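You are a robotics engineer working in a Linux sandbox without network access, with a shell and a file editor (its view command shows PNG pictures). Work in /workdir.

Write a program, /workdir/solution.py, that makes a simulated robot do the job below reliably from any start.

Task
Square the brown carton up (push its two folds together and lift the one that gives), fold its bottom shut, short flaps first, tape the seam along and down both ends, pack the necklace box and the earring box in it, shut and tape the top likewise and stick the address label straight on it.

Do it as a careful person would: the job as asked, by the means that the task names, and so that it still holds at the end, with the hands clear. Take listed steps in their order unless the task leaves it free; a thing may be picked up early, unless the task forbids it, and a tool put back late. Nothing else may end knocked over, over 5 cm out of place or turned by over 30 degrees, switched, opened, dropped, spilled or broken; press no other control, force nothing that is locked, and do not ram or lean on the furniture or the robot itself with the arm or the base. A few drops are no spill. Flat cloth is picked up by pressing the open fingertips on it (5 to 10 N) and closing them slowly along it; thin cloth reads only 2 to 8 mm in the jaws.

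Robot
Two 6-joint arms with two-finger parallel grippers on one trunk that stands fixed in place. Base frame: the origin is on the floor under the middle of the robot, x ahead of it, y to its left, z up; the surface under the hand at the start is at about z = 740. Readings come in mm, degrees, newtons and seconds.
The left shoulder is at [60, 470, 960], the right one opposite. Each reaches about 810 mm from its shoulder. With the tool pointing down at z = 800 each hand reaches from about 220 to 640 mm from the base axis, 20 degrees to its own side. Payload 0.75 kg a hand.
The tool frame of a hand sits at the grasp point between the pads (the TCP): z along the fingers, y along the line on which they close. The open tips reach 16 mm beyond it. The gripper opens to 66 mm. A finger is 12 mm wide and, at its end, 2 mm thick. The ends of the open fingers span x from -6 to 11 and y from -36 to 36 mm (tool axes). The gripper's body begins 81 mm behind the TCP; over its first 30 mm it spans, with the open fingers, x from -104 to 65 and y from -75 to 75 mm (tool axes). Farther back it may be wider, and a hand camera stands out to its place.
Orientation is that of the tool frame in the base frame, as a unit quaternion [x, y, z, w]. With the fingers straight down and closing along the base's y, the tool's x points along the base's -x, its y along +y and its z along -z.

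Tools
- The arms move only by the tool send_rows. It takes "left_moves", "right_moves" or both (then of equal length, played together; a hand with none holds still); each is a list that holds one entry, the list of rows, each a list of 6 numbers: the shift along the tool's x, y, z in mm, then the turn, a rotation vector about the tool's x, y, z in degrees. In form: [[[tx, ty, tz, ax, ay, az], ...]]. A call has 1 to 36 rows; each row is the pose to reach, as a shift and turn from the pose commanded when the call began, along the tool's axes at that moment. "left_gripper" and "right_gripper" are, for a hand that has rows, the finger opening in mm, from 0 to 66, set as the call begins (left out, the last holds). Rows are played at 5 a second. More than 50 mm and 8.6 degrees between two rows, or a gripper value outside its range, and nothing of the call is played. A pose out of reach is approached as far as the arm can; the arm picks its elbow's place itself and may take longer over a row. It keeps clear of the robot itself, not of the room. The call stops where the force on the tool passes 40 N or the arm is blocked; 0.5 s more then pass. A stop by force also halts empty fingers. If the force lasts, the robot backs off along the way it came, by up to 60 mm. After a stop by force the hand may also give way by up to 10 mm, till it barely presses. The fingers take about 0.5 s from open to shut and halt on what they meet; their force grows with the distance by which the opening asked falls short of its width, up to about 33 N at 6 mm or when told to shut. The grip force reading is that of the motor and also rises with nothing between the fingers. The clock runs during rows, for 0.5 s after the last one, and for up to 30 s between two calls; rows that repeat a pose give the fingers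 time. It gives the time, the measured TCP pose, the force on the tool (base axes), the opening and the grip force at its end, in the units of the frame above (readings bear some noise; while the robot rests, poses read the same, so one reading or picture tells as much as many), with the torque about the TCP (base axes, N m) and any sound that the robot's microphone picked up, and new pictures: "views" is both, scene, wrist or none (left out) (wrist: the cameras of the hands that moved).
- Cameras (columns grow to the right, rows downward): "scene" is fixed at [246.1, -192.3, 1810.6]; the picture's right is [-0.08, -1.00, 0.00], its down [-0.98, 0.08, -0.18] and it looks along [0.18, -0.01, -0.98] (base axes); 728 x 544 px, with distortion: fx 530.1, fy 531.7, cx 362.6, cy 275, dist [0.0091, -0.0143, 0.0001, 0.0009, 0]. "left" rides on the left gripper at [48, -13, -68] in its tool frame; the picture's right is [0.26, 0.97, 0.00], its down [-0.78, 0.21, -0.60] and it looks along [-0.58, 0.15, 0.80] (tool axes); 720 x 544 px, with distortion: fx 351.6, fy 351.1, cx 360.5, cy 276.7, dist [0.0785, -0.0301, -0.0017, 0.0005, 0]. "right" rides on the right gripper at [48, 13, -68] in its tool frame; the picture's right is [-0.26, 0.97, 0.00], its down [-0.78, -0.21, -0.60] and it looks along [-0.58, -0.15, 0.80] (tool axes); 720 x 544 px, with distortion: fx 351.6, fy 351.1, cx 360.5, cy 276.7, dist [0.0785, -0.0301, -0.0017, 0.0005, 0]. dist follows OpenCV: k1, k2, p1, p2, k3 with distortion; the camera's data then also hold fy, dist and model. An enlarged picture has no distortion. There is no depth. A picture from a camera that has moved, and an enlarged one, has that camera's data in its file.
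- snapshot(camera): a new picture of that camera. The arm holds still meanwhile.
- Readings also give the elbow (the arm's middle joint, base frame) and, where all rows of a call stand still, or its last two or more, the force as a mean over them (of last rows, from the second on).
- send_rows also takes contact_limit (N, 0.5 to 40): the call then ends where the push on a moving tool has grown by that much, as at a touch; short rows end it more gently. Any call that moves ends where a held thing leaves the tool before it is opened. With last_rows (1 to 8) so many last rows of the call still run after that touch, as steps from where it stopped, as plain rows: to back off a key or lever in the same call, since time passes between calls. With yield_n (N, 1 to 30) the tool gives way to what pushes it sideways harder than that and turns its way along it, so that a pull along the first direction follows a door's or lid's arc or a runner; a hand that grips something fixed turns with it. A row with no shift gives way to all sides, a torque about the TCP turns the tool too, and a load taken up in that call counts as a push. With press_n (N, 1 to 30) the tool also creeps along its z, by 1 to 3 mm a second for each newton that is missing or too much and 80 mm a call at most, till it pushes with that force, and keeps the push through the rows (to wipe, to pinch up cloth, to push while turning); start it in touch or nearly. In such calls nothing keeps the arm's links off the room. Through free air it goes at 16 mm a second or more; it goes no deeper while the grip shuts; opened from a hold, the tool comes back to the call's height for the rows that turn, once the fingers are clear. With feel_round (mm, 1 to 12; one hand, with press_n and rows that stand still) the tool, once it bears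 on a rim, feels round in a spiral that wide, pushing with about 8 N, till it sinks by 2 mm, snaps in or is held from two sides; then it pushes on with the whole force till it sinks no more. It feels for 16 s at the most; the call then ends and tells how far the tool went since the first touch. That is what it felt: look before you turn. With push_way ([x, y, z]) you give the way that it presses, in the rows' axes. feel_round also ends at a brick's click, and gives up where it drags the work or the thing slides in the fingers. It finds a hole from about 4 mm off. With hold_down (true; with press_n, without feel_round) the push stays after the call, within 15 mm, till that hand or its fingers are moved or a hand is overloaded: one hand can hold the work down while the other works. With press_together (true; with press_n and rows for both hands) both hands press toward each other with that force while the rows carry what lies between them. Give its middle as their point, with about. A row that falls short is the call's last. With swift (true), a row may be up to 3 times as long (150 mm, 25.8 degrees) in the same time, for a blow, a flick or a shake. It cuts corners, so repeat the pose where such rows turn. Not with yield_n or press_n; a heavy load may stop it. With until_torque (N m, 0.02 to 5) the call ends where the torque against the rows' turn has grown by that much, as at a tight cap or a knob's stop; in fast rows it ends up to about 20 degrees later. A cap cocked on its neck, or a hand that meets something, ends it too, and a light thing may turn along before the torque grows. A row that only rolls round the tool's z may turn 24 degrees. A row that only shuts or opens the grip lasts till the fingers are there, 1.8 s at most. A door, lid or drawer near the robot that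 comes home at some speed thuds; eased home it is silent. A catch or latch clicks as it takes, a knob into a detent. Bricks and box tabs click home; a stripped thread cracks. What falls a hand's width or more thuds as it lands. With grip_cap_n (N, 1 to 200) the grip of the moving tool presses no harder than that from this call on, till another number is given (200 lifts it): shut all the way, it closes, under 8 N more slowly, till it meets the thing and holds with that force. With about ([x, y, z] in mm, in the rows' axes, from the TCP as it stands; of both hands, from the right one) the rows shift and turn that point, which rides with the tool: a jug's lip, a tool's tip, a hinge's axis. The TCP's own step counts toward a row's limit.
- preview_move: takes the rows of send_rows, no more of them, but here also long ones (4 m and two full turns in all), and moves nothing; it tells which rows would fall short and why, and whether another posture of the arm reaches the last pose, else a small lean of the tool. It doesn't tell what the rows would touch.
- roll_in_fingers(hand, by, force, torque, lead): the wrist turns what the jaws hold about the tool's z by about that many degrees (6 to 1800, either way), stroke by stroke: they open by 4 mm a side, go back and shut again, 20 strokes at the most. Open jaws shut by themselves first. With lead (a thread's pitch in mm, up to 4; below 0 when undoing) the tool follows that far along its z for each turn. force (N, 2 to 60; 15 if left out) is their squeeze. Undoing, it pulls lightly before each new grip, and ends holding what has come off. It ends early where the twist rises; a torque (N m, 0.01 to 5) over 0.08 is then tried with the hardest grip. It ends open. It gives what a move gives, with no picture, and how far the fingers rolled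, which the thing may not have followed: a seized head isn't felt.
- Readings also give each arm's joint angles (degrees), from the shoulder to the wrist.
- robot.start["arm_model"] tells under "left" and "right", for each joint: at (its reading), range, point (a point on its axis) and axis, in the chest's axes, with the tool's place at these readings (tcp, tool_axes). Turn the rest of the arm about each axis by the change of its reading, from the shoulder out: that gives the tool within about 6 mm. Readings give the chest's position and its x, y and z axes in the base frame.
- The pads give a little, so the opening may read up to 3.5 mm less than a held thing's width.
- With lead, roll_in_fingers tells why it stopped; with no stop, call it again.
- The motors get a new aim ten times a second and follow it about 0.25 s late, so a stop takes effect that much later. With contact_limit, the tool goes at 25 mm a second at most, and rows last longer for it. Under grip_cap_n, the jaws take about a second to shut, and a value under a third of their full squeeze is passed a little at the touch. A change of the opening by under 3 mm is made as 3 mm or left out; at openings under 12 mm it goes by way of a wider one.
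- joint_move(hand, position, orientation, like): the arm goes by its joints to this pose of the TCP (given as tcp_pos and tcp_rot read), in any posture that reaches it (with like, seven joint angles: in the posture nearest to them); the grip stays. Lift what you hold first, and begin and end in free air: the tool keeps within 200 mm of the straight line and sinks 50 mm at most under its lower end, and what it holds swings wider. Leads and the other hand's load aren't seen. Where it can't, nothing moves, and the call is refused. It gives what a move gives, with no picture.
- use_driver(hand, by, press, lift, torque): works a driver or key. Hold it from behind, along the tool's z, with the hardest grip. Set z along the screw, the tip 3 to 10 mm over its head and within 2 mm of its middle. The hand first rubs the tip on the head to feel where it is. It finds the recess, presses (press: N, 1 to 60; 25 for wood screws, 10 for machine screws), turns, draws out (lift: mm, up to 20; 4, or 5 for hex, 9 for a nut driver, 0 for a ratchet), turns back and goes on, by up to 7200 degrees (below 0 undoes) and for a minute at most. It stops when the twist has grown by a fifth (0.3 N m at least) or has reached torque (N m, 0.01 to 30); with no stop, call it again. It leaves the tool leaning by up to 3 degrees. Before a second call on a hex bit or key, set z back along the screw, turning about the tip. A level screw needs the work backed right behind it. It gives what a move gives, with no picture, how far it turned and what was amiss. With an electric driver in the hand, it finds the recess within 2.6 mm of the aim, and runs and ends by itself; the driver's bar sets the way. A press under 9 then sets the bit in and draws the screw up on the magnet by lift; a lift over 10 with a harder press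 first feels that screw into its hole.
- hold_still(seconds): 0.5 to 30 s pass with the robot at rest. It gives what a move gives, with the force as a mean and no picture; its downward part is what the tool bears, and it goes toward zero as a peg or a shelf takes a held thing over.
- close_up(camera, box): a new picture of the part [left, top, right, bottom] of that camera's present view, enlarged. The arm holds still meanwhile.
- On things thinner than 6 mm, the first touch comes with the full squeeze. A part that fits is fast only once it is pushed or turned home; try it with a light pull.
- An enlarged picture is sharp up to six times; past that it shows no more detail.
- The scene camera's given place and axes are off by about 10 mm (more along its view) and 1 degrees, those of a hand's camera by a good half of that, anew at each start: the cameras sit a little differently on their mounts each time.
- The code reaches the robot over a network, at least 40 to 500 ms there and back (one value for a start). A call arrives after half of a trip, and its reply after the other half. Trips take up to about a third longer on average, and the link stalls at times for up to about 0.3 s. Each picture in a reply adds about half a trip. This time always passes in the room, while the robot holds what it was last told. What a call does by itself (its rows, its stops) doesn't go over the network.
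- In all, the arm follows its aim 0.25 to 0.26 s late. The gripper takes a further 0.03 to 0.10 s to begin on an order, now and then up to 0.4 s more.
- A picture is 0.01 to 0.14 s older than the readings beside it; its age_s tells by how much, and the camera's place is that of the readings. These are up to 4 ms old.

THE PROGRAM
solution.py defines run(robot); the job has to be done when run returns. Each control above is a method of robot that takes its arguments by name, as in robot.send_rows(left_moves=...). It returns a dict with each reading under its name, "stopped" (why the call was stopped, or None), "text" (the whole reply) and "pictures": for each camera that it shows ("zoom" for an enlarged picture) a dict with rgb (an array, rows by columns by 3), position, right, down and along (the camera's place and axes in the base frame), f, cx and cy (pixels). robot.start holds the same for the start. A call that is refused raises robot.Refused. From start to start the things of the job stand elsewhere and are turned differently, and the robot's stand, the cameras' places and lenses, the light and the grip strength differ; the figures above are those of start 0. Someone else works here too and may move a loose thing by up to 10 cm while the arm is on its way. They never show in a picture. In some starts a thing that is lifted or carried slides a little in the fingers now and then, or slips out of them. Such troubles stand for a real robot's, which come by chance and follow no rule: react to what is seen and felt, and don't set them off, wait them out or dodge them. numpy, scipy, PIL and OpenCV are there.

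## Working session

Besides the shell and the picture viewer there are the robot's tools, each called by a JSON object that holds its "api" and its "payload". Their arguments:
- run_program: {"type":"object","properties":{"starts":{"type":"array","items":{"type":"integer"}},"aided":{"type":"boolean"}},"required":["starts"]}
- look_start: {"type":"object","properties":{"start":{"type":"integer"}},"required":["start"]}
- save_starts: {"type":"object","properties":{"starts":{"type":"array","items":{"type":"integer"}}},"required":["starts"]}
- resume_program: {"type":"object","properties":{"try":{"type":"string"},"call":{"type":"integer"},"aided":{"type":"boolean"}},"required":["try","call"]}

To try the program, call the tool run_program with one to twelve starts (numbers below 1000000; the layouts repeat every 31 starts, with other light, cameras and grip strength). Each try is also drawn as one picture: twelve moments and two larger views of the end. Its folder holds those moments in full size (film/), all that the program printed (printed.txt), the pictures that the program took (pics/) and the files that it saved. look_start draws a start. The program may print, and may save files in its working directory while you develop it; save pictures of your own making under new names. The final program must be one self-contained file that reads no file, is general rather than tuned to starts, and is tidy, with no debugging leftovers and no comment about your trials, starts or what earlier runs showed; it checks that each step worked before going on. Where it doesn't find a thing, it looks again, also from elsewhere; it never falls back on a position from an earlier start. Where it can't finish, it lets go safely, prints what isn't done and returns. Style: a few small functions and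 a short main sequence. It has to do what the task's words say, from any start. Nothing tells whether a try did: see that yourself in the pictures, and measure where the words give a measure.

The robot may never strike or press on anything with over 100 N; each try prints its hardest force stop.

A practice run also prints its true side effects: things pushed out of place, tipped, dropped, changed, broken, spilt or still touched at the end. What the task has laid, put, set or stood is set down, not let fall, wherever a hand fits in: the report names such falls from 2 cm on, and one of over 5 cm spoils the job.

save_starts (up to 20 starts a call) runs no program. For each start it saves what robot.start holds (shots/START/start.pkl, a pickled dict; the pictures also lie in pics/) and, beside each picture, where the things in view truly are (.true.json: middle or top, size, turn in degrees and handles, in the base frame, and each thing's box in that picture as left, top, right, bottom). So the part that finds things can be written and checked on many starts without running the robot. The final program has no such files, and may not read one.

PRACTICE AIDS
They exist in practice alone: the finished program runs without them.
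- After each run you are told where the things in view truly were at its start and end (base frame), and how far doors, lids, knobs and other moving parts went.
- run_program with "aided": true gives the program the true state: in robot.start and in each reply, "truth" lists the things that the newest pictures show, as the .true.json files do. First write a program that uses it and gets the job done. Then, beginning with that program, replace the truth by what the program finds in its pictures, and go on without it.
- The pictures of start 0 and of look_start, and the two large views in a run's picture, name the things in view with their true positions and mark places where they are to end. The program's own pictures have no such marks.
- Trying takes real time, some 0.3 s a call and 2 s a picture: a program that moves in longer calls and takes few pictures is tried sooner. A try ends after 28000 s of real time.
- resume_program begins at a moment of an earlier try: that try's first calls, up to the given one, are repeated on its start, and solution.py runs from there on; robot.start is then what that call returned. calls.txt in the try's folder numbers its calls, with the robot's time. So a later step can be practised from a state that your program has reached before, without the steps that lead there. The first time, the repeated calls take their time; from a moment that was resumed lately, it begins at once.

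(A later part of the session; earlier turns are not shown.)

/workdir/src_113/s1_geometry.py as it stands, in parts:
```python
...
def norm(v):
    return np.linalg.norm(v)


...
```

```bash
cd /workdir && python3 dev/sheet.py 114 s1 96 97 98 99 100 101; python3 dev/sheet.py 114 s2 102 103 104 139 141 145; for s in 96 101 103 145; do echo == $s; grep -n -i -E "stop|left the tool|thud" runs/114_start$s/calls.txt | cut -c1-220 | head; done; head -5 runs/114_start101/calls.txt | cut -c1-200; cat dev/pp.py
```

```text
== 96
== 101
== 103
== 145
1 0.8 s joint_move
2 1.6 s joint_move
3 6.0 s send_rows
4 10.5 s send_rows
5 12.1 s hold_still
import sys,glob,cv2,numpy as np
run=sys.argv[1]; cols=int(sys.argv[2]); size=int(sys.argv[3]); ims=[]
for n in sys.argv[4:]:
    for f in sorted(glob.glob(f'/workdir/runs/{run}/pics/{int(n):03d}_*.png')):
        im=cv2.imread(f); s=size/max(im.shape[:2]); im=cv2.resize(im,None,fx=s,fy=s,interpolation=cv2.INTER_AREA)
        c=np.zeros((size,size,3),np.uint8); c[:im.shape[0],:im.shape[1]]=im[:size,:size]; cv2.putText(c,f.split('/')[-1][:-4],(4,18),0,.6,(0,255,255),2); ims.append(c)
while len(ims)%cols: ims.append(ims[0]*0)
cv2.imwrite('/workdir/pics/a.png',np.vstack([np.hstack(ims[i:i+cols]) for i in range(0,len(ims),cols)]))
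```

View /workdir/pics/s1.png

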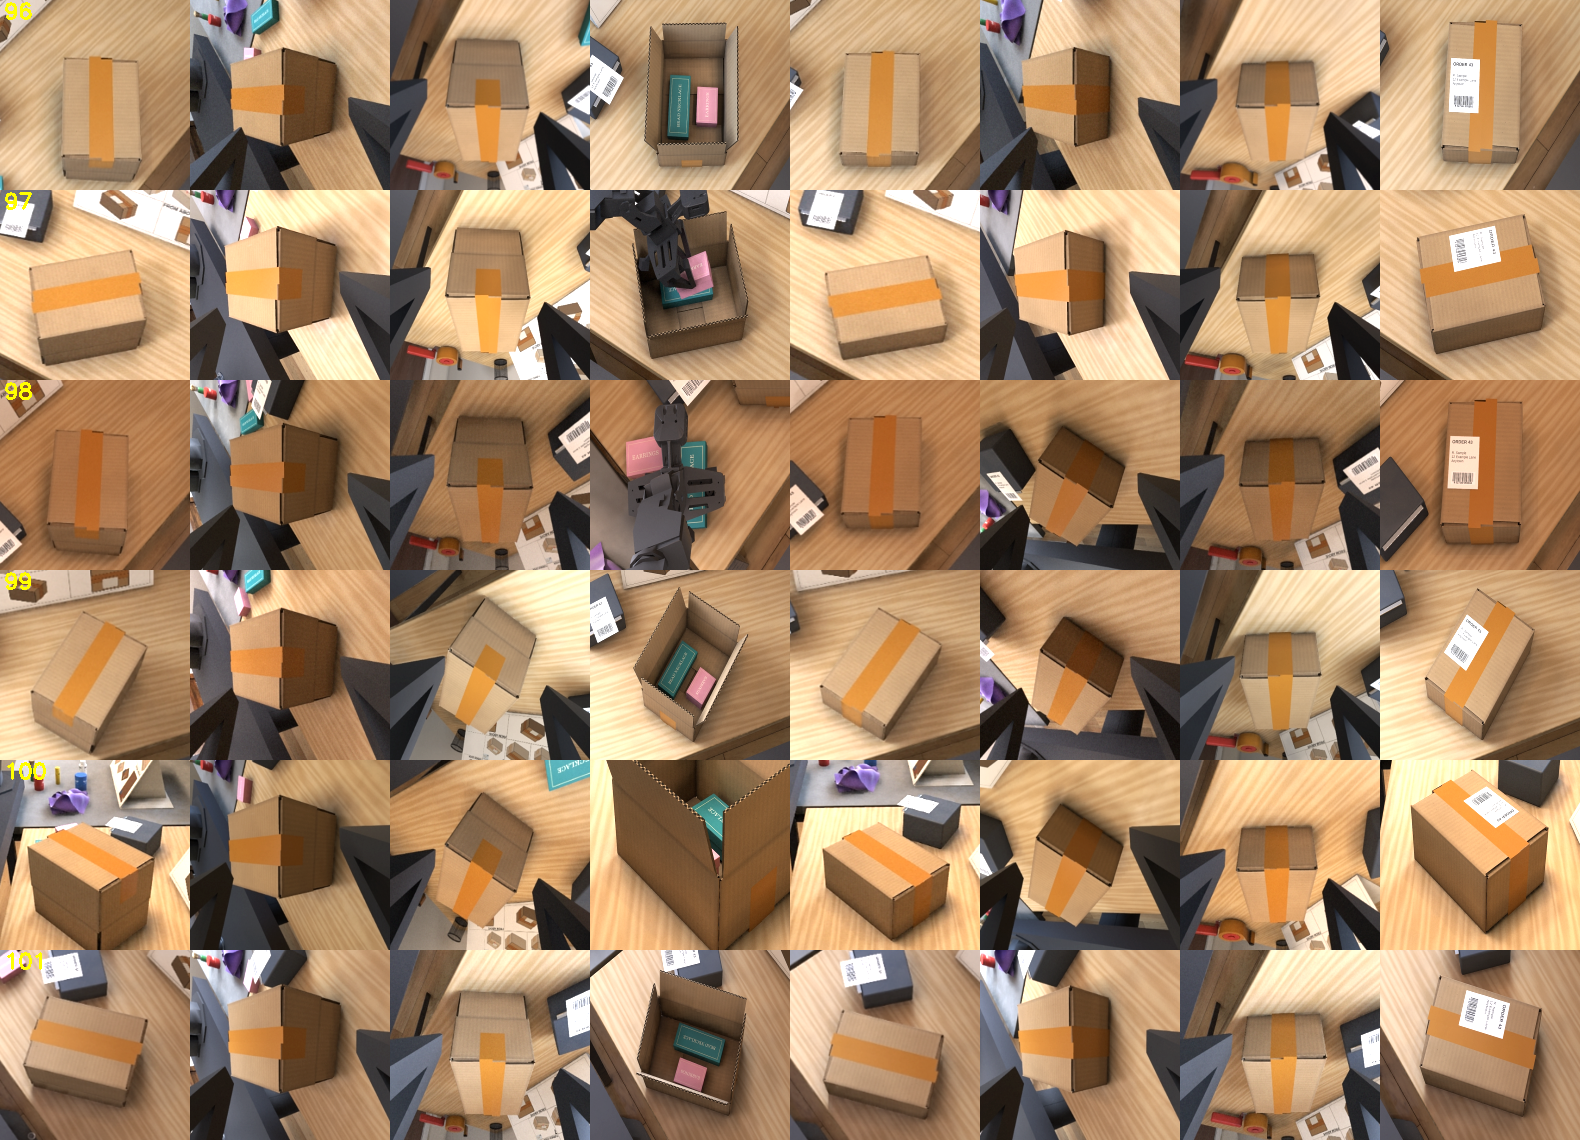

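View /workdir/pics/s2.png

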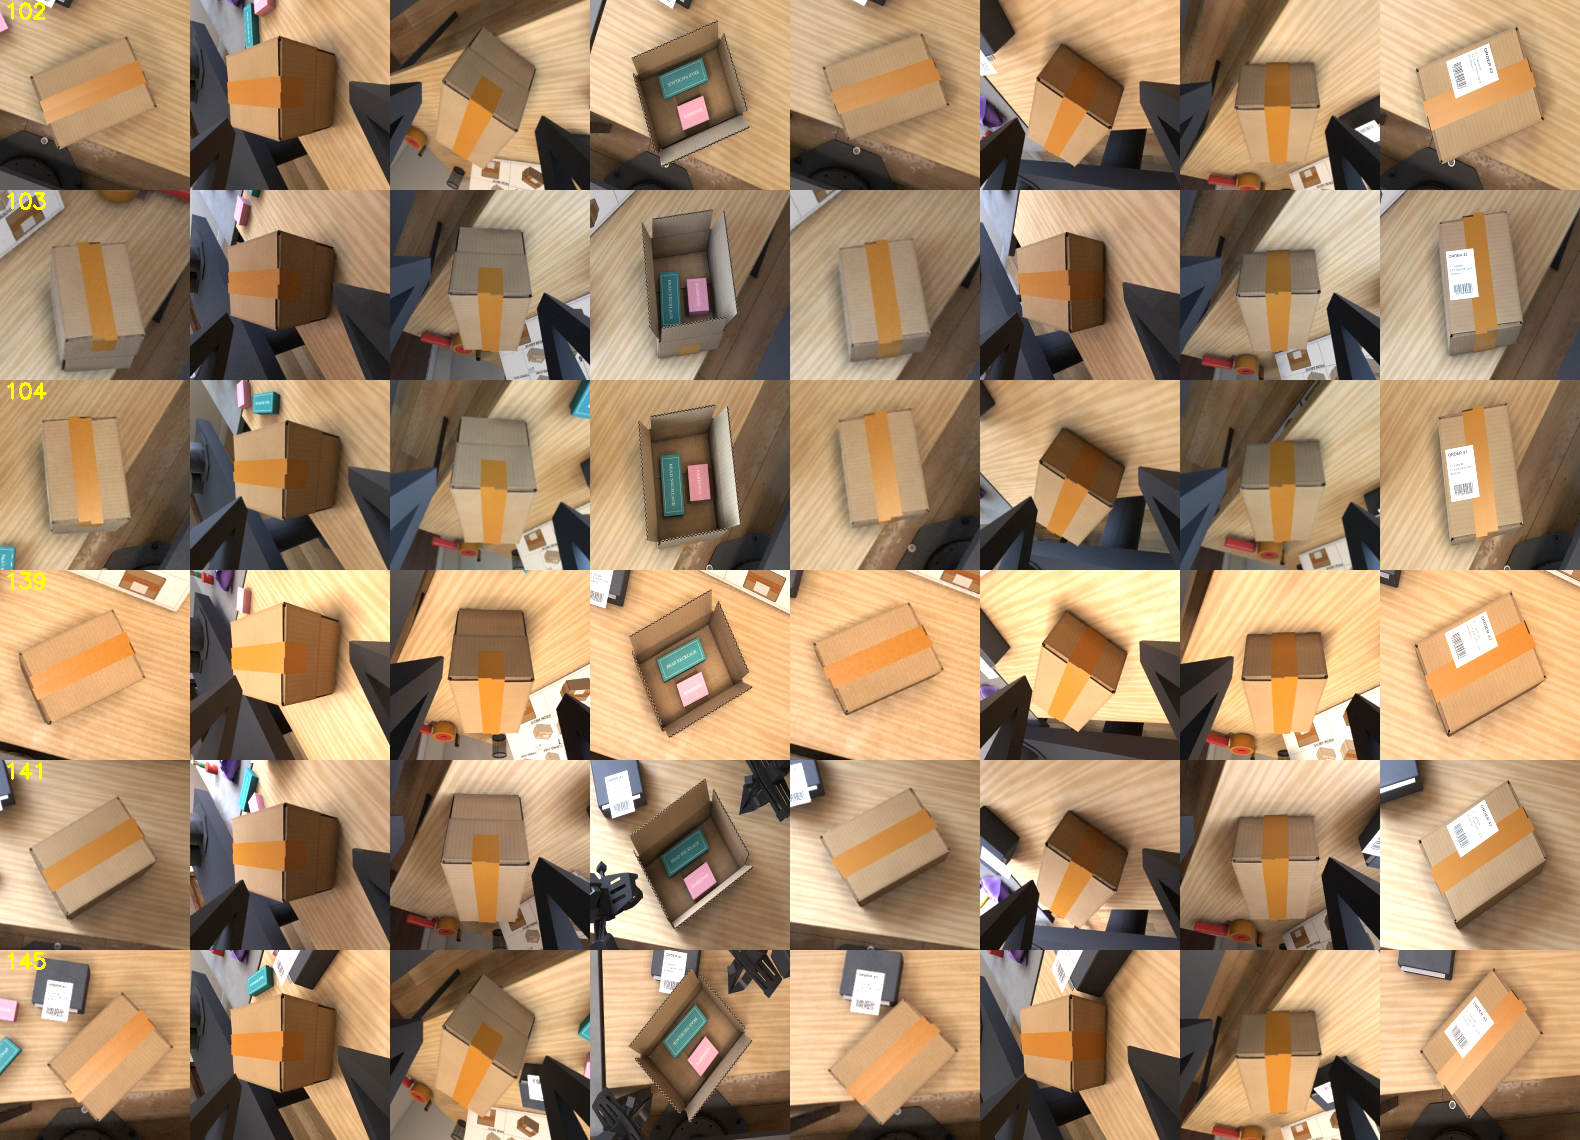

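```bash
cd /workdir && python3 dev/packcheck.py 114 97 98 100 && cp pics/a.png pics/b.png && cat > dev/allpics.py <<'EOF'
import sys,glob,cv2,numpy as np
run=sys.argv[1]; lo,hi=int(sys.argv[2]),int(sys.argv[3]); cols=int(sys.argv[4]); out=sys.argv[5]; size=1600//cols
P=sorted(glob.glob(f'/workdir/runs/{run}/pics/*.png'),key=lambda f:(int(f.split('/')[-1].split('_')[0]),f))
ims=[]
for f in P:
    n=int(f.split('/')[-1].split('_')[0])
    if lo<=n<=hi:
        c=cv2.convertScaleAbs(cv2.resize(cv2.imread(f),(size,int(size*.8)),interpolation=cv2.INTER_AREA),alpha=1.2)
        cv2.putText(c,f.split('/')[-1][:-4],(3,14),0,.45,(0,255,255),1); ims.append(c)
while len(ims)%cols: ims.append(ims[0]*0)
cv2.imwrite(f'/workdir/pics/{out}.png',np.vstack([np.hstack(ims[i:i+cols]) for i in range(0,len(ims),cols)])); print(len(ims))
EOF
for s in 96 101 103 145; do ls runs/114_start$s/pics/*.png | wc -l; done; python3 dev/allpics.py 114_start101 380 800 10 c
```

```text
302
296
291
326
140
```

View /workdir/pics/b.png

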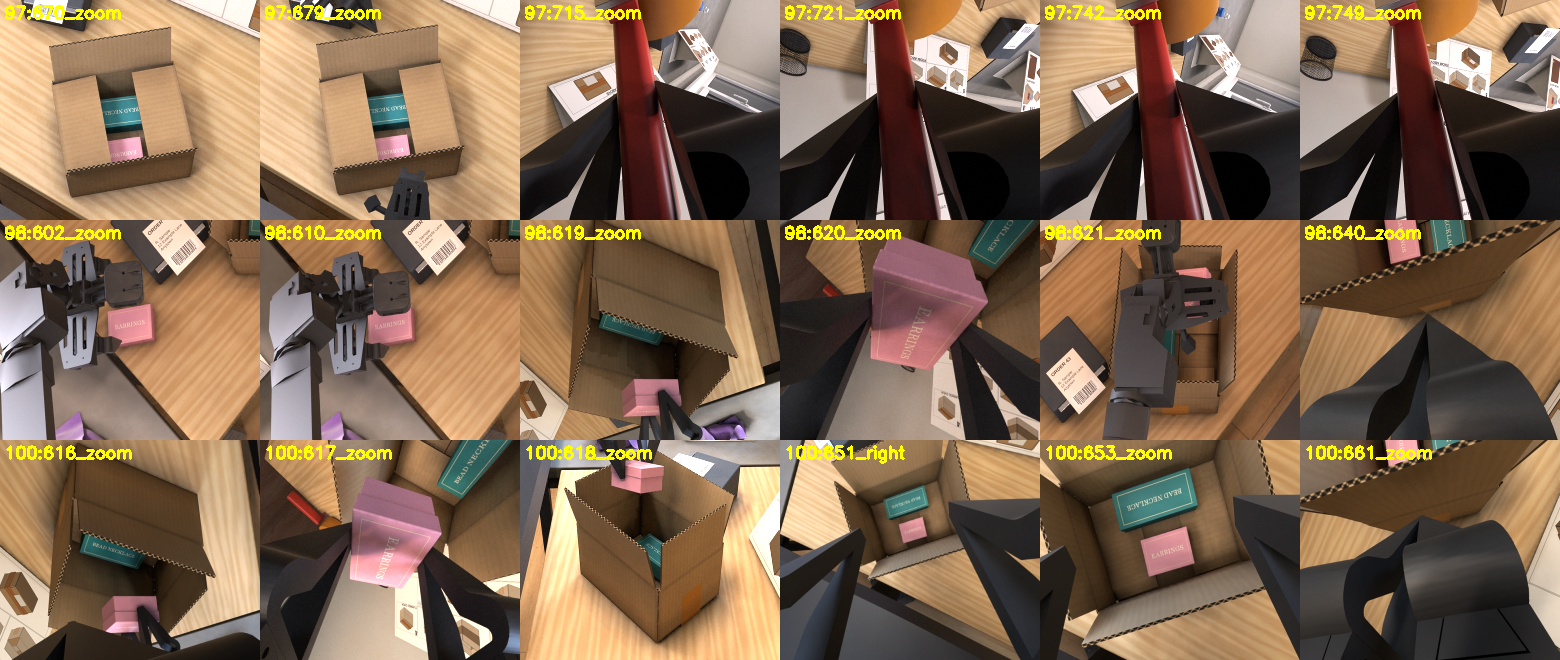

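View /workdir/pics/c.png

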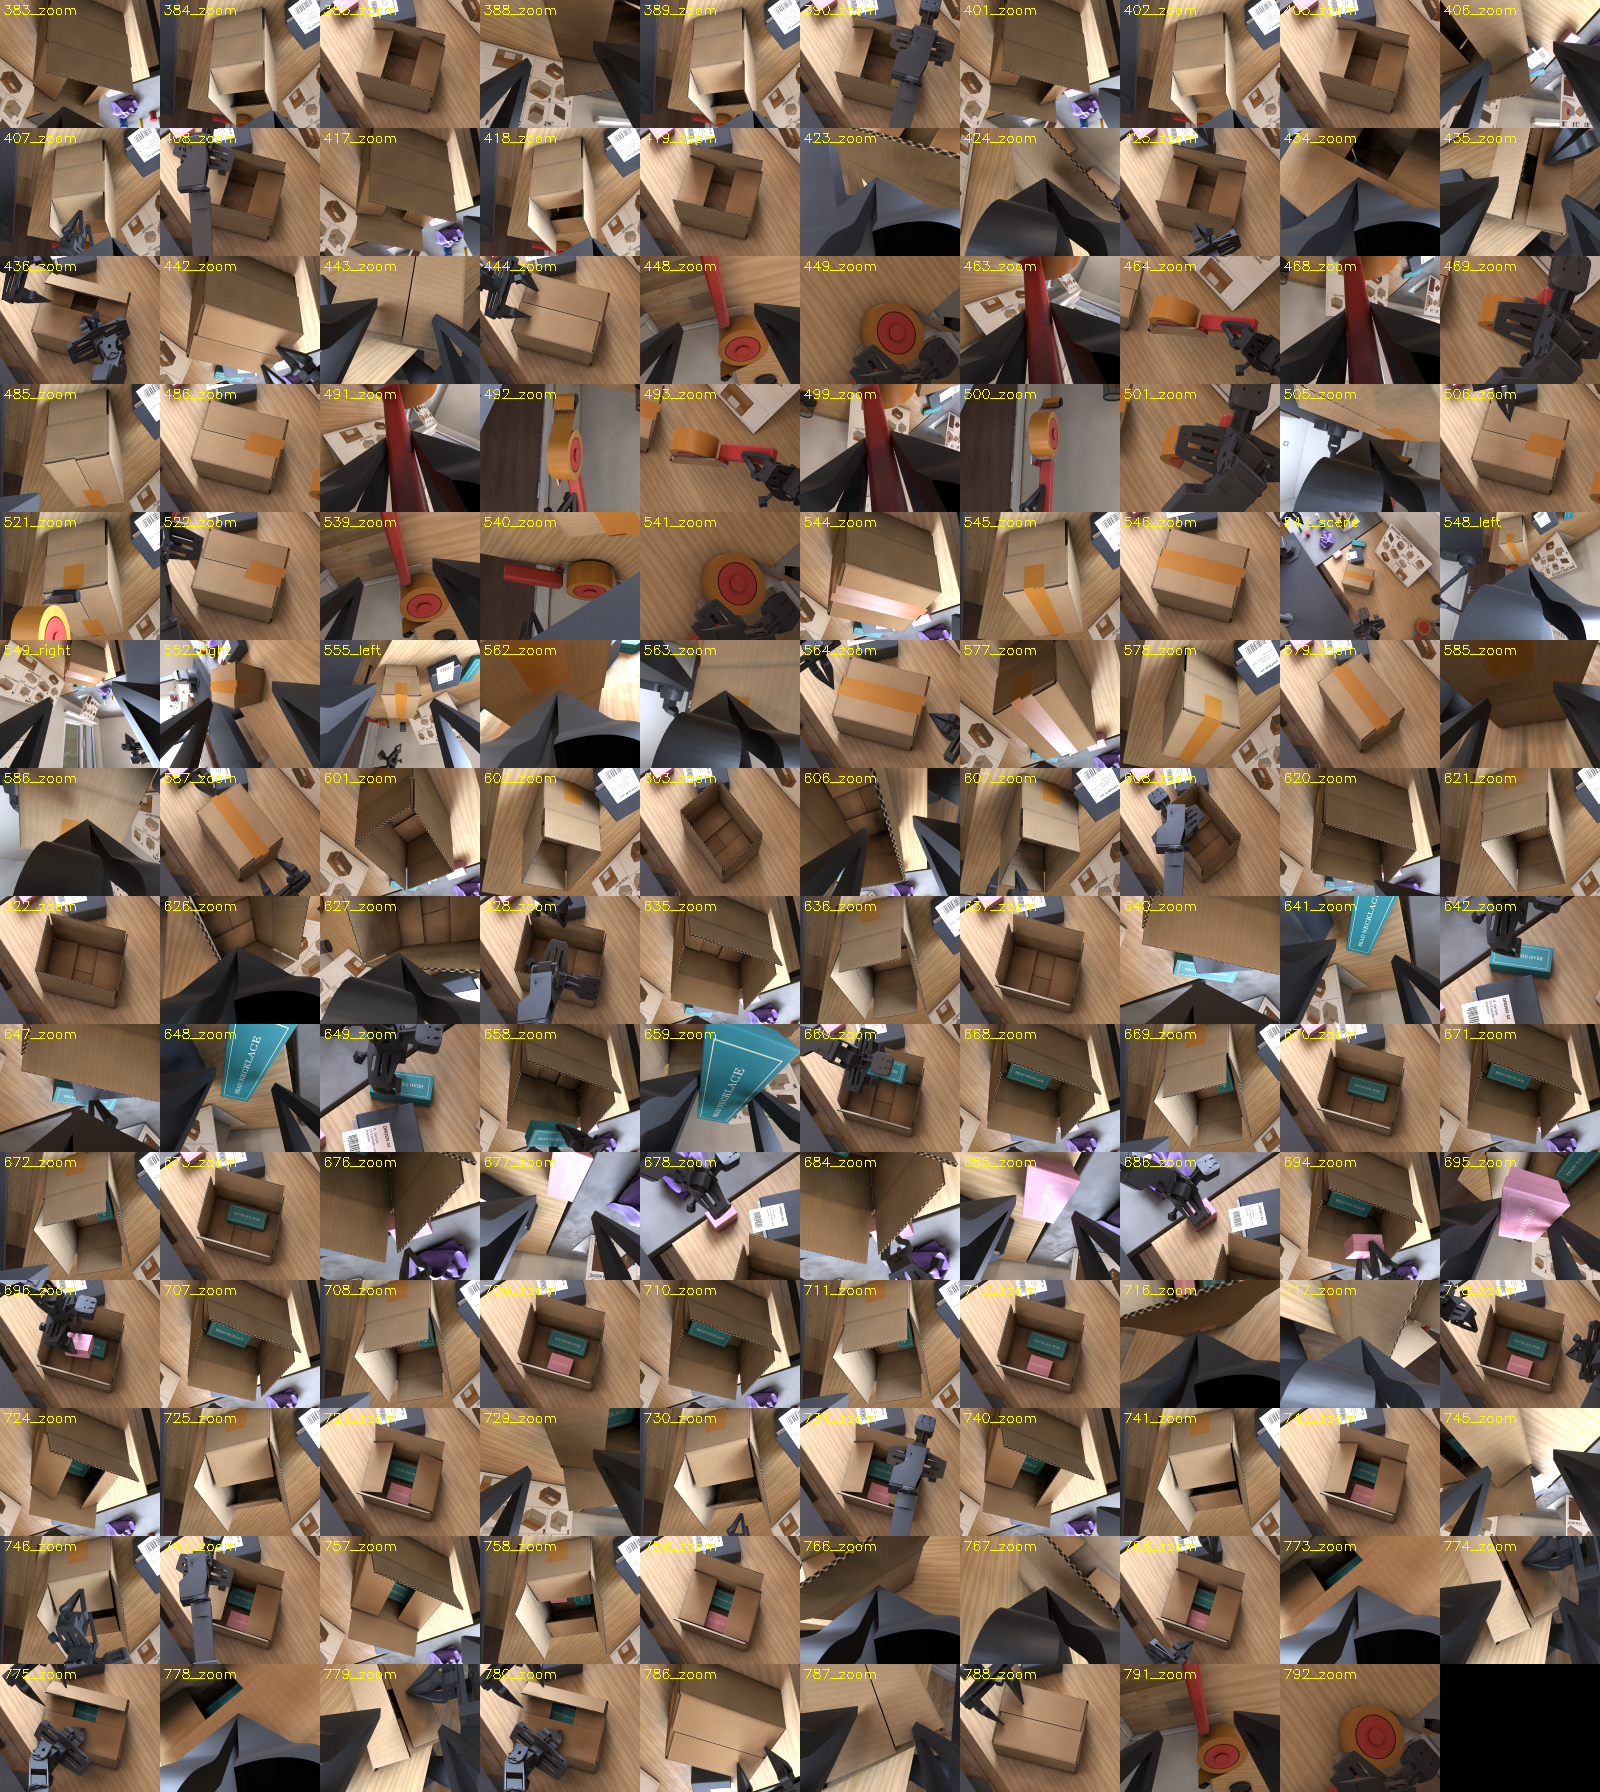

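```bash
cd /workdir && python3 dev/allpics.py 114_start101 0 382 11 c; tail -30 runs/114_start101/printed.txt; grep -n "def \|^class " solution.py | sed -n 1,400p | awk -F: '{printf "%s:%s; ", $1, $2}' | cut -c1-9000
```

```text
121
Trying again: stopped in row 12 (left hand): the force on the tool passed its limit at 40 N (the readings are from after the stop).
The carton is packed, taped and labelled.
19:class Trouble(Exception); 23:class NoWay(Trouble); 27:class Dropped(Trouble); 31:class Lost(Trouble); 37:def sin(deg); 41:def cos(deg); 45:def wrap(deg, period=360); 49:def lack(have, need); 53:def norm(v); 57:def unit(v); 61:def heading(v); 65:def cross(a, b); 69:def rx(deg); 74:def ry(deg); 79:def rz(deg); 84:def frame(z, y); 91:def angle_between(A, B); 95:def turn_between(A, B); 99:def between(a, b, t); 103:def shifted(pose, by); 107:def wrench(force, lever); 114:def aimed(bearing, dip, roll=0); 119:def tip_at(point, R, force=np.zeros(3), side=0); 133:def other(hand); 137:def shoulder(hand); 141:def chain(hand, q); 154:def forward(hand, q); 158:def postures(hand, p, R); 174:def inverse(hand, pose, near); 178:def stood(hand, pose, footing); 184:def on_footing(hand, q, footing); 190:def overstretch(hand, pose, need); 195:def joint_margin(q); 204:def joint_lag(hand, q, way, load); 219:class Arm; 222:    def __init__(self, hand); 228:    def read(self, reply); 238:    def pose(self); 242:    def aim(self); 245:    def cargo(self); 249:    def stand(self); 253:    def order(self, q, load=np.zeros(6)); 263:class Bot; 266:    def __init__(self, robot); 274:    def call(self, control, **arguments); 287:    def jump(self, hand, q=None); 299:    def play(self, commands, grips=None, **options); 323:    def follow(self, paths, speed=20, turn=5); 341:    def go(self, hand, *poses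, **pace); 344:    def swing(self, goals, grips=None); 358:    def grip(self, hand, opening, force=200); 362:    def wait(self, seconds); 365:    def settle(self, hand, within=1.2); 377:    def feel_table(self, hand, pose); 388:    def view(self, camera='scene', box=None); 405:class View; 408:    def __init__(self, picture, camera, q); 416:    def corrected(self, mount, offsets=None, footing=None); 423:    def pixels(self, points, eye=None); 428:    def rays(self, pixels, eye=None); 431:    def on_plane(self, pixels, point, normal=Z, eye=None); 435:    def sample(self, points, image=None); 439:    def box_round(self, points); 446:class Box; 447:    def __init__(self, centre, R, size); 451:    def yaw(self); 454:    def at(self, x, y, z); 457:    def but(self, **changes); 462:    def moved(self, p, R); 465:    def seen_from(self, p, R); 468:    def grown(self, by); 471:    def spots(self, shares); 474:    def skin(self, step=1e3); 480:def span(low, high); 484:def rod(a, b, width); 488:def gaps(points, boxes, radii=0); 507:def arm_boxes(hand, q, opening); 514:def clearances(hand, q, opening, room, load=None, touching=False); 525:def trace(hand, poses, q); 539:class Plan; 542:    def __init__(self, hand, options, opening, rooms, load=None, bar=-25, cost=lambda *key; 553:    def rate(self, way, rooms, load, cost); 564:    def boxes(self); 568:def route(hand, a, b, opening, room, load=None, margin=25); 572:    def free(u, v); 580:    def raised(q, by); 601:def random_route(a, b, free); 605:    def nearest(tree, q); 622:def bulk(arm); 627:def skin(boxes, step=20); 631:def travel(bot, hand, q, room, opening=None); 641:def rise(bot, hands, height); 643:    def above(arm); 664:def camera_mount(hand); 669:def eye_pose(hand, place, target, roll=0, dip=12); 676:def leaflet_axes(yaw=0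, slope=30); 680:def match_spots(a, b, spots); 682:    def peak(before, at, after); 694:def match_leaflet(first, view, leaflet); 699:    def place(xy); 702:    def flat(source, xy); 705:    def mapping(here, there, within); 727:def fit_errors(first, matches, middle); 729:    def errors(x); 732:    def spots(x, pixels); 736:    def misses(scaled, damped); 749:def calibrate(bot, aside); 753:    def room(); 756:    def glance(hand, place, roll, dip=12); 763:    def add(view); 797:def ramp(value, low, high); 801:def colour_maps(rgb); 816:def edge_maps(rgb); 834:def covered(view, boxes=()); 852:class Evidence; 855:    def __init__(self, view, hiding=()); 861:    def maps(self, slack); 872:    def seen_from(self, p, R); 880:class Sketch; 883:    def __init__(self, solids, lines, patches, step=6); 896:    def moved(self, p, R); 901:    def marks(self, view, place, most=9999); 913:def box_lines(box); 917:def ring(points); 921:def rectangle(x0, x1, y0, y1, z); 925:def circle(x, y, z, radius, count=36); 929:def area(x0, x1, y0, y1, z, step=10); 934:def in_sight(eye, points, solids); 944:def agreement(evidence, sketch, place, shifts=np.zeros((1, 2)), slack=0, most=9999); 959:def scan(evidences, sketch, place, reach, turn, step, turn_step, most=9999); 961:    def grid(half, step); 974:def locate(evidences, sketch, place, reach, turn, step=5); 976:    def worth(row); 990:def judge(evidences, sketch, place); 1009:class Thing(Box); 1014:    def place(self); 1017:    def placed(self, place, lift=0); 1020:    def boxes(self); 1023:    def sketch(self, *focus); 1027:    def shaped(self, evidences); 1031:    def variants(self); 1036:class Item(Thing); 1040:    def __init__(self, name, size, colour); 1044:    def parts(self); 1047:    def look(self); 1054:    def variants(self); 1060:class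 Label(Thing); 1063:    def __init__(self, centre, R); 1066:    def parts(self); 1069:    def look(self); 1073:class Feeder(Thing); 1077:    def __init__(self); 1080:    def parts(self); 1084:    def look(self); 1091:class Gun(Thing); 1095:    def __init__(self); 1099:    def upside_down(self); 1102:    def parts(self); 1105:    def look(self); 1116:    def variants(self); 1120:class Carton(Thing); 1127:    def __init__(self); 1132:    def lying(self); 1136:    def shut(self); 1140:    def fair_fit(self); 1144:    def folded(self, sides, angle); 1147:    def turned_over(self); 1150:    def variants(self); 1160:    def resting(self); 1165:    def wall(self, side); 1172:    def flap(self, side, angle, end=1); 1177:    def on_flap(self, side, angle, out, along, up); 1181:    def plate(self, side, angle, end=1); 1185:    def parts(self); 1190:    def look(self, side=None); 1199:    def racked(self, shear); 1204:    def shaped(self, evidences); 1211:            def worth(angle); 1221:def score(evidences, thing); 1227:def fit(evidences, guess, reach, turn); 1247:def table_edges(views); 1249:    def step(ahead, along, point); 1264:class Job; 1267:    def __init__(self, robot); 1272:    def carton(self); 1275:    def others(self, *without); 1278:    def room(self, *without); 1281:    def withdraw(self, hands=SIDE); 1287:    def evidence(self, views, thing); 1294:    def look_at(self, thing); 1310:    def measure(self, *guesses, known=None); 1329:    def peer(self, hand, target, places); 1334:    def search(self, *guesses, reach=200, turn=180); 1349:    def find(self, thing); 1356:    def survey(self); 1367:def best_fit(evidences, guesses, reach, turn); 1372:def engage(job, name, planner); 1389:def push_flaps(job, plans); 1395:def leave(job, hands, *expected, height=70); 1408:def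 clearance(things, room); 1412:def elbow_room(hand, pose, opening, room, touching=False); 1418:def blend(thing, place, shares=(0, .33, .66, 1), lift=0); 1424:def near(thing, place, within, turn); 1428:def cheapest(cost, ideal, weights, *ranges); 1438:def choose_places(job); 1446:    def squaring(place); 1454:    def working(place); 1457:    def packing(place); 1460:    def turning(place); 1465:    def raising(place); 1486:def item_grip(item, height=0, turn=0, lean=16); 1491:def grip_room(job, item, leans); 1498:def overhang(job, item); 1503:def open_place(job, item, leans); 1505:    def cost(place); 1514:def draw_out(job, name, leans); 1518:    def press(item, key, gap, force=0); 1522:    def planner(item); 1535:def pick_item(job, name, leans=(16,)); 1539:    def has_room(item); 1542:    def planner(item); 1566:def holding(held, thing, height=0); 1572:def set_item_down(job); 1578:    def cost(place); 1597:def clear_the_way(job); 1608:def pack_item(job, name, side); 1614:    def inside(carton); 1618:    def planner(carton); 1637:def shows_on_floor(job, colour); 1648:def find_item(job, item); 1661:def drag_flat(job, share=1); 1665:    def press(carton, hand, x, z, dip, roll, height=0, force=0); 1669:    def way(carton); 1672:    def cost(x, z, dip, roll); 1676:    def planner(carton); 1695:def fold_frame(carton); 1701:def sheared(carton, shear); 1706:def anchor(carton, swing, gap, force, height=0); 1713:def notch(carton, angle, gap=0, push=0, down=0); 1721:def lift_fold(bot, left, right, angles, speed, most=16); 1727:def opens(bot, left, right, first, push); 1744:def square_up(job); 1748:    def planner(carton); 1755:    def strain(pose); 1758:    def left(*how); 1761:    def right(*how, height=0); 1782:def flap_grip(carton, side, depth, along, slant, flip); 1788:def move_by_flap(job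, side, ways, slants); 1792:    def planner(carton); 1814:def stand_up(job); 1816:    def ways(carton); 1825:def carry(job, place); 1831:def clasp(job, way, grasp, keys, openings); 1835:    def planner(carton); 1842:    def move(part, gap, force=0, speed=6); 1864:def on_end(carton, hand, R, z, gap, force); 1869:def slide_shut(job, place); 1871:    def grasp(carton, hand, slant, roll, gap
```

View /workdir/pics/c.png

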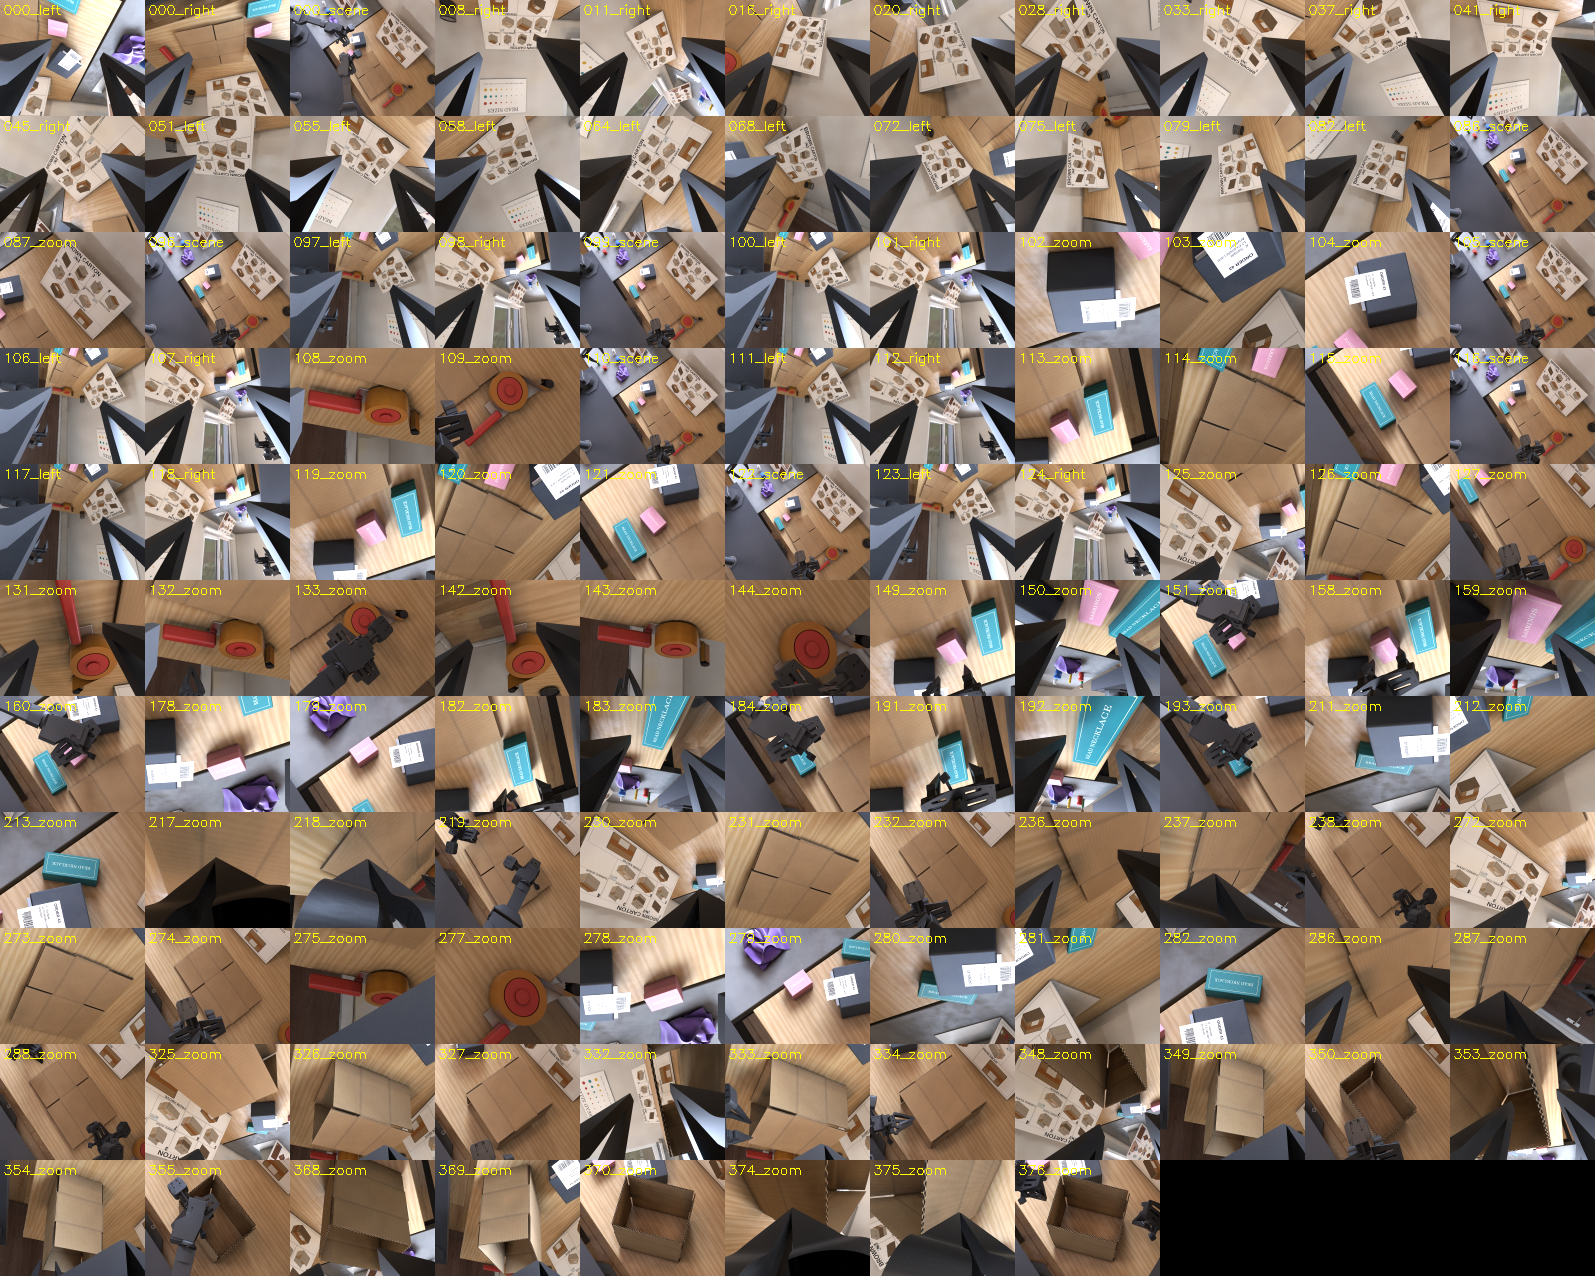

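```bash
cd /workdir && cat > dev/scenepics.py <<'EOF'
import sys,glob,cv2,json,numpy as np
run=sys.argv[1]; out=sys.argv[2]; cols=14; size=114
P=sorted(glob.glob(f'/workdir/runs/{run}/pics/*.png'),key=lambda f:(int(f.split('/')[-1].split('_')[0]),f))
pos=lambda f:np.array(json.load(open(f[:-4]+'.json'))['position'])
ref=pos([f for f in P if f.endswith('scene.png')][0]); ims=[]
for f in P:
    if np.linalg.norm(pos(f)-ref)<5:
        c=cv2.convertScaleAbs(cv2.resize(cv2.imread(f),(size,size),interpolation=cv2.INTER_AREA),alpha=1.2)
        cv2.putText(c,f.split('/')[-1].split('_')[0],(3,14),0,.5,(0,255,255),2); ims.append(c)
while len(ims)%cols: ims.append(ims[0]*0)
cv2.imwrite(f'/workdir/pics/{out}.png',np.vstack([np.hstack(ims[i:i+cols]) for i in range(0,len(ims),cols)])); print(len(ims))
EOF
python3 dev/scenepics.py 114_start96 c1; python3 dev/scenepics.py 114_start103 c2; python3 dev/scenepics.py 114_start145 c3
```

```text
112
98
112
```

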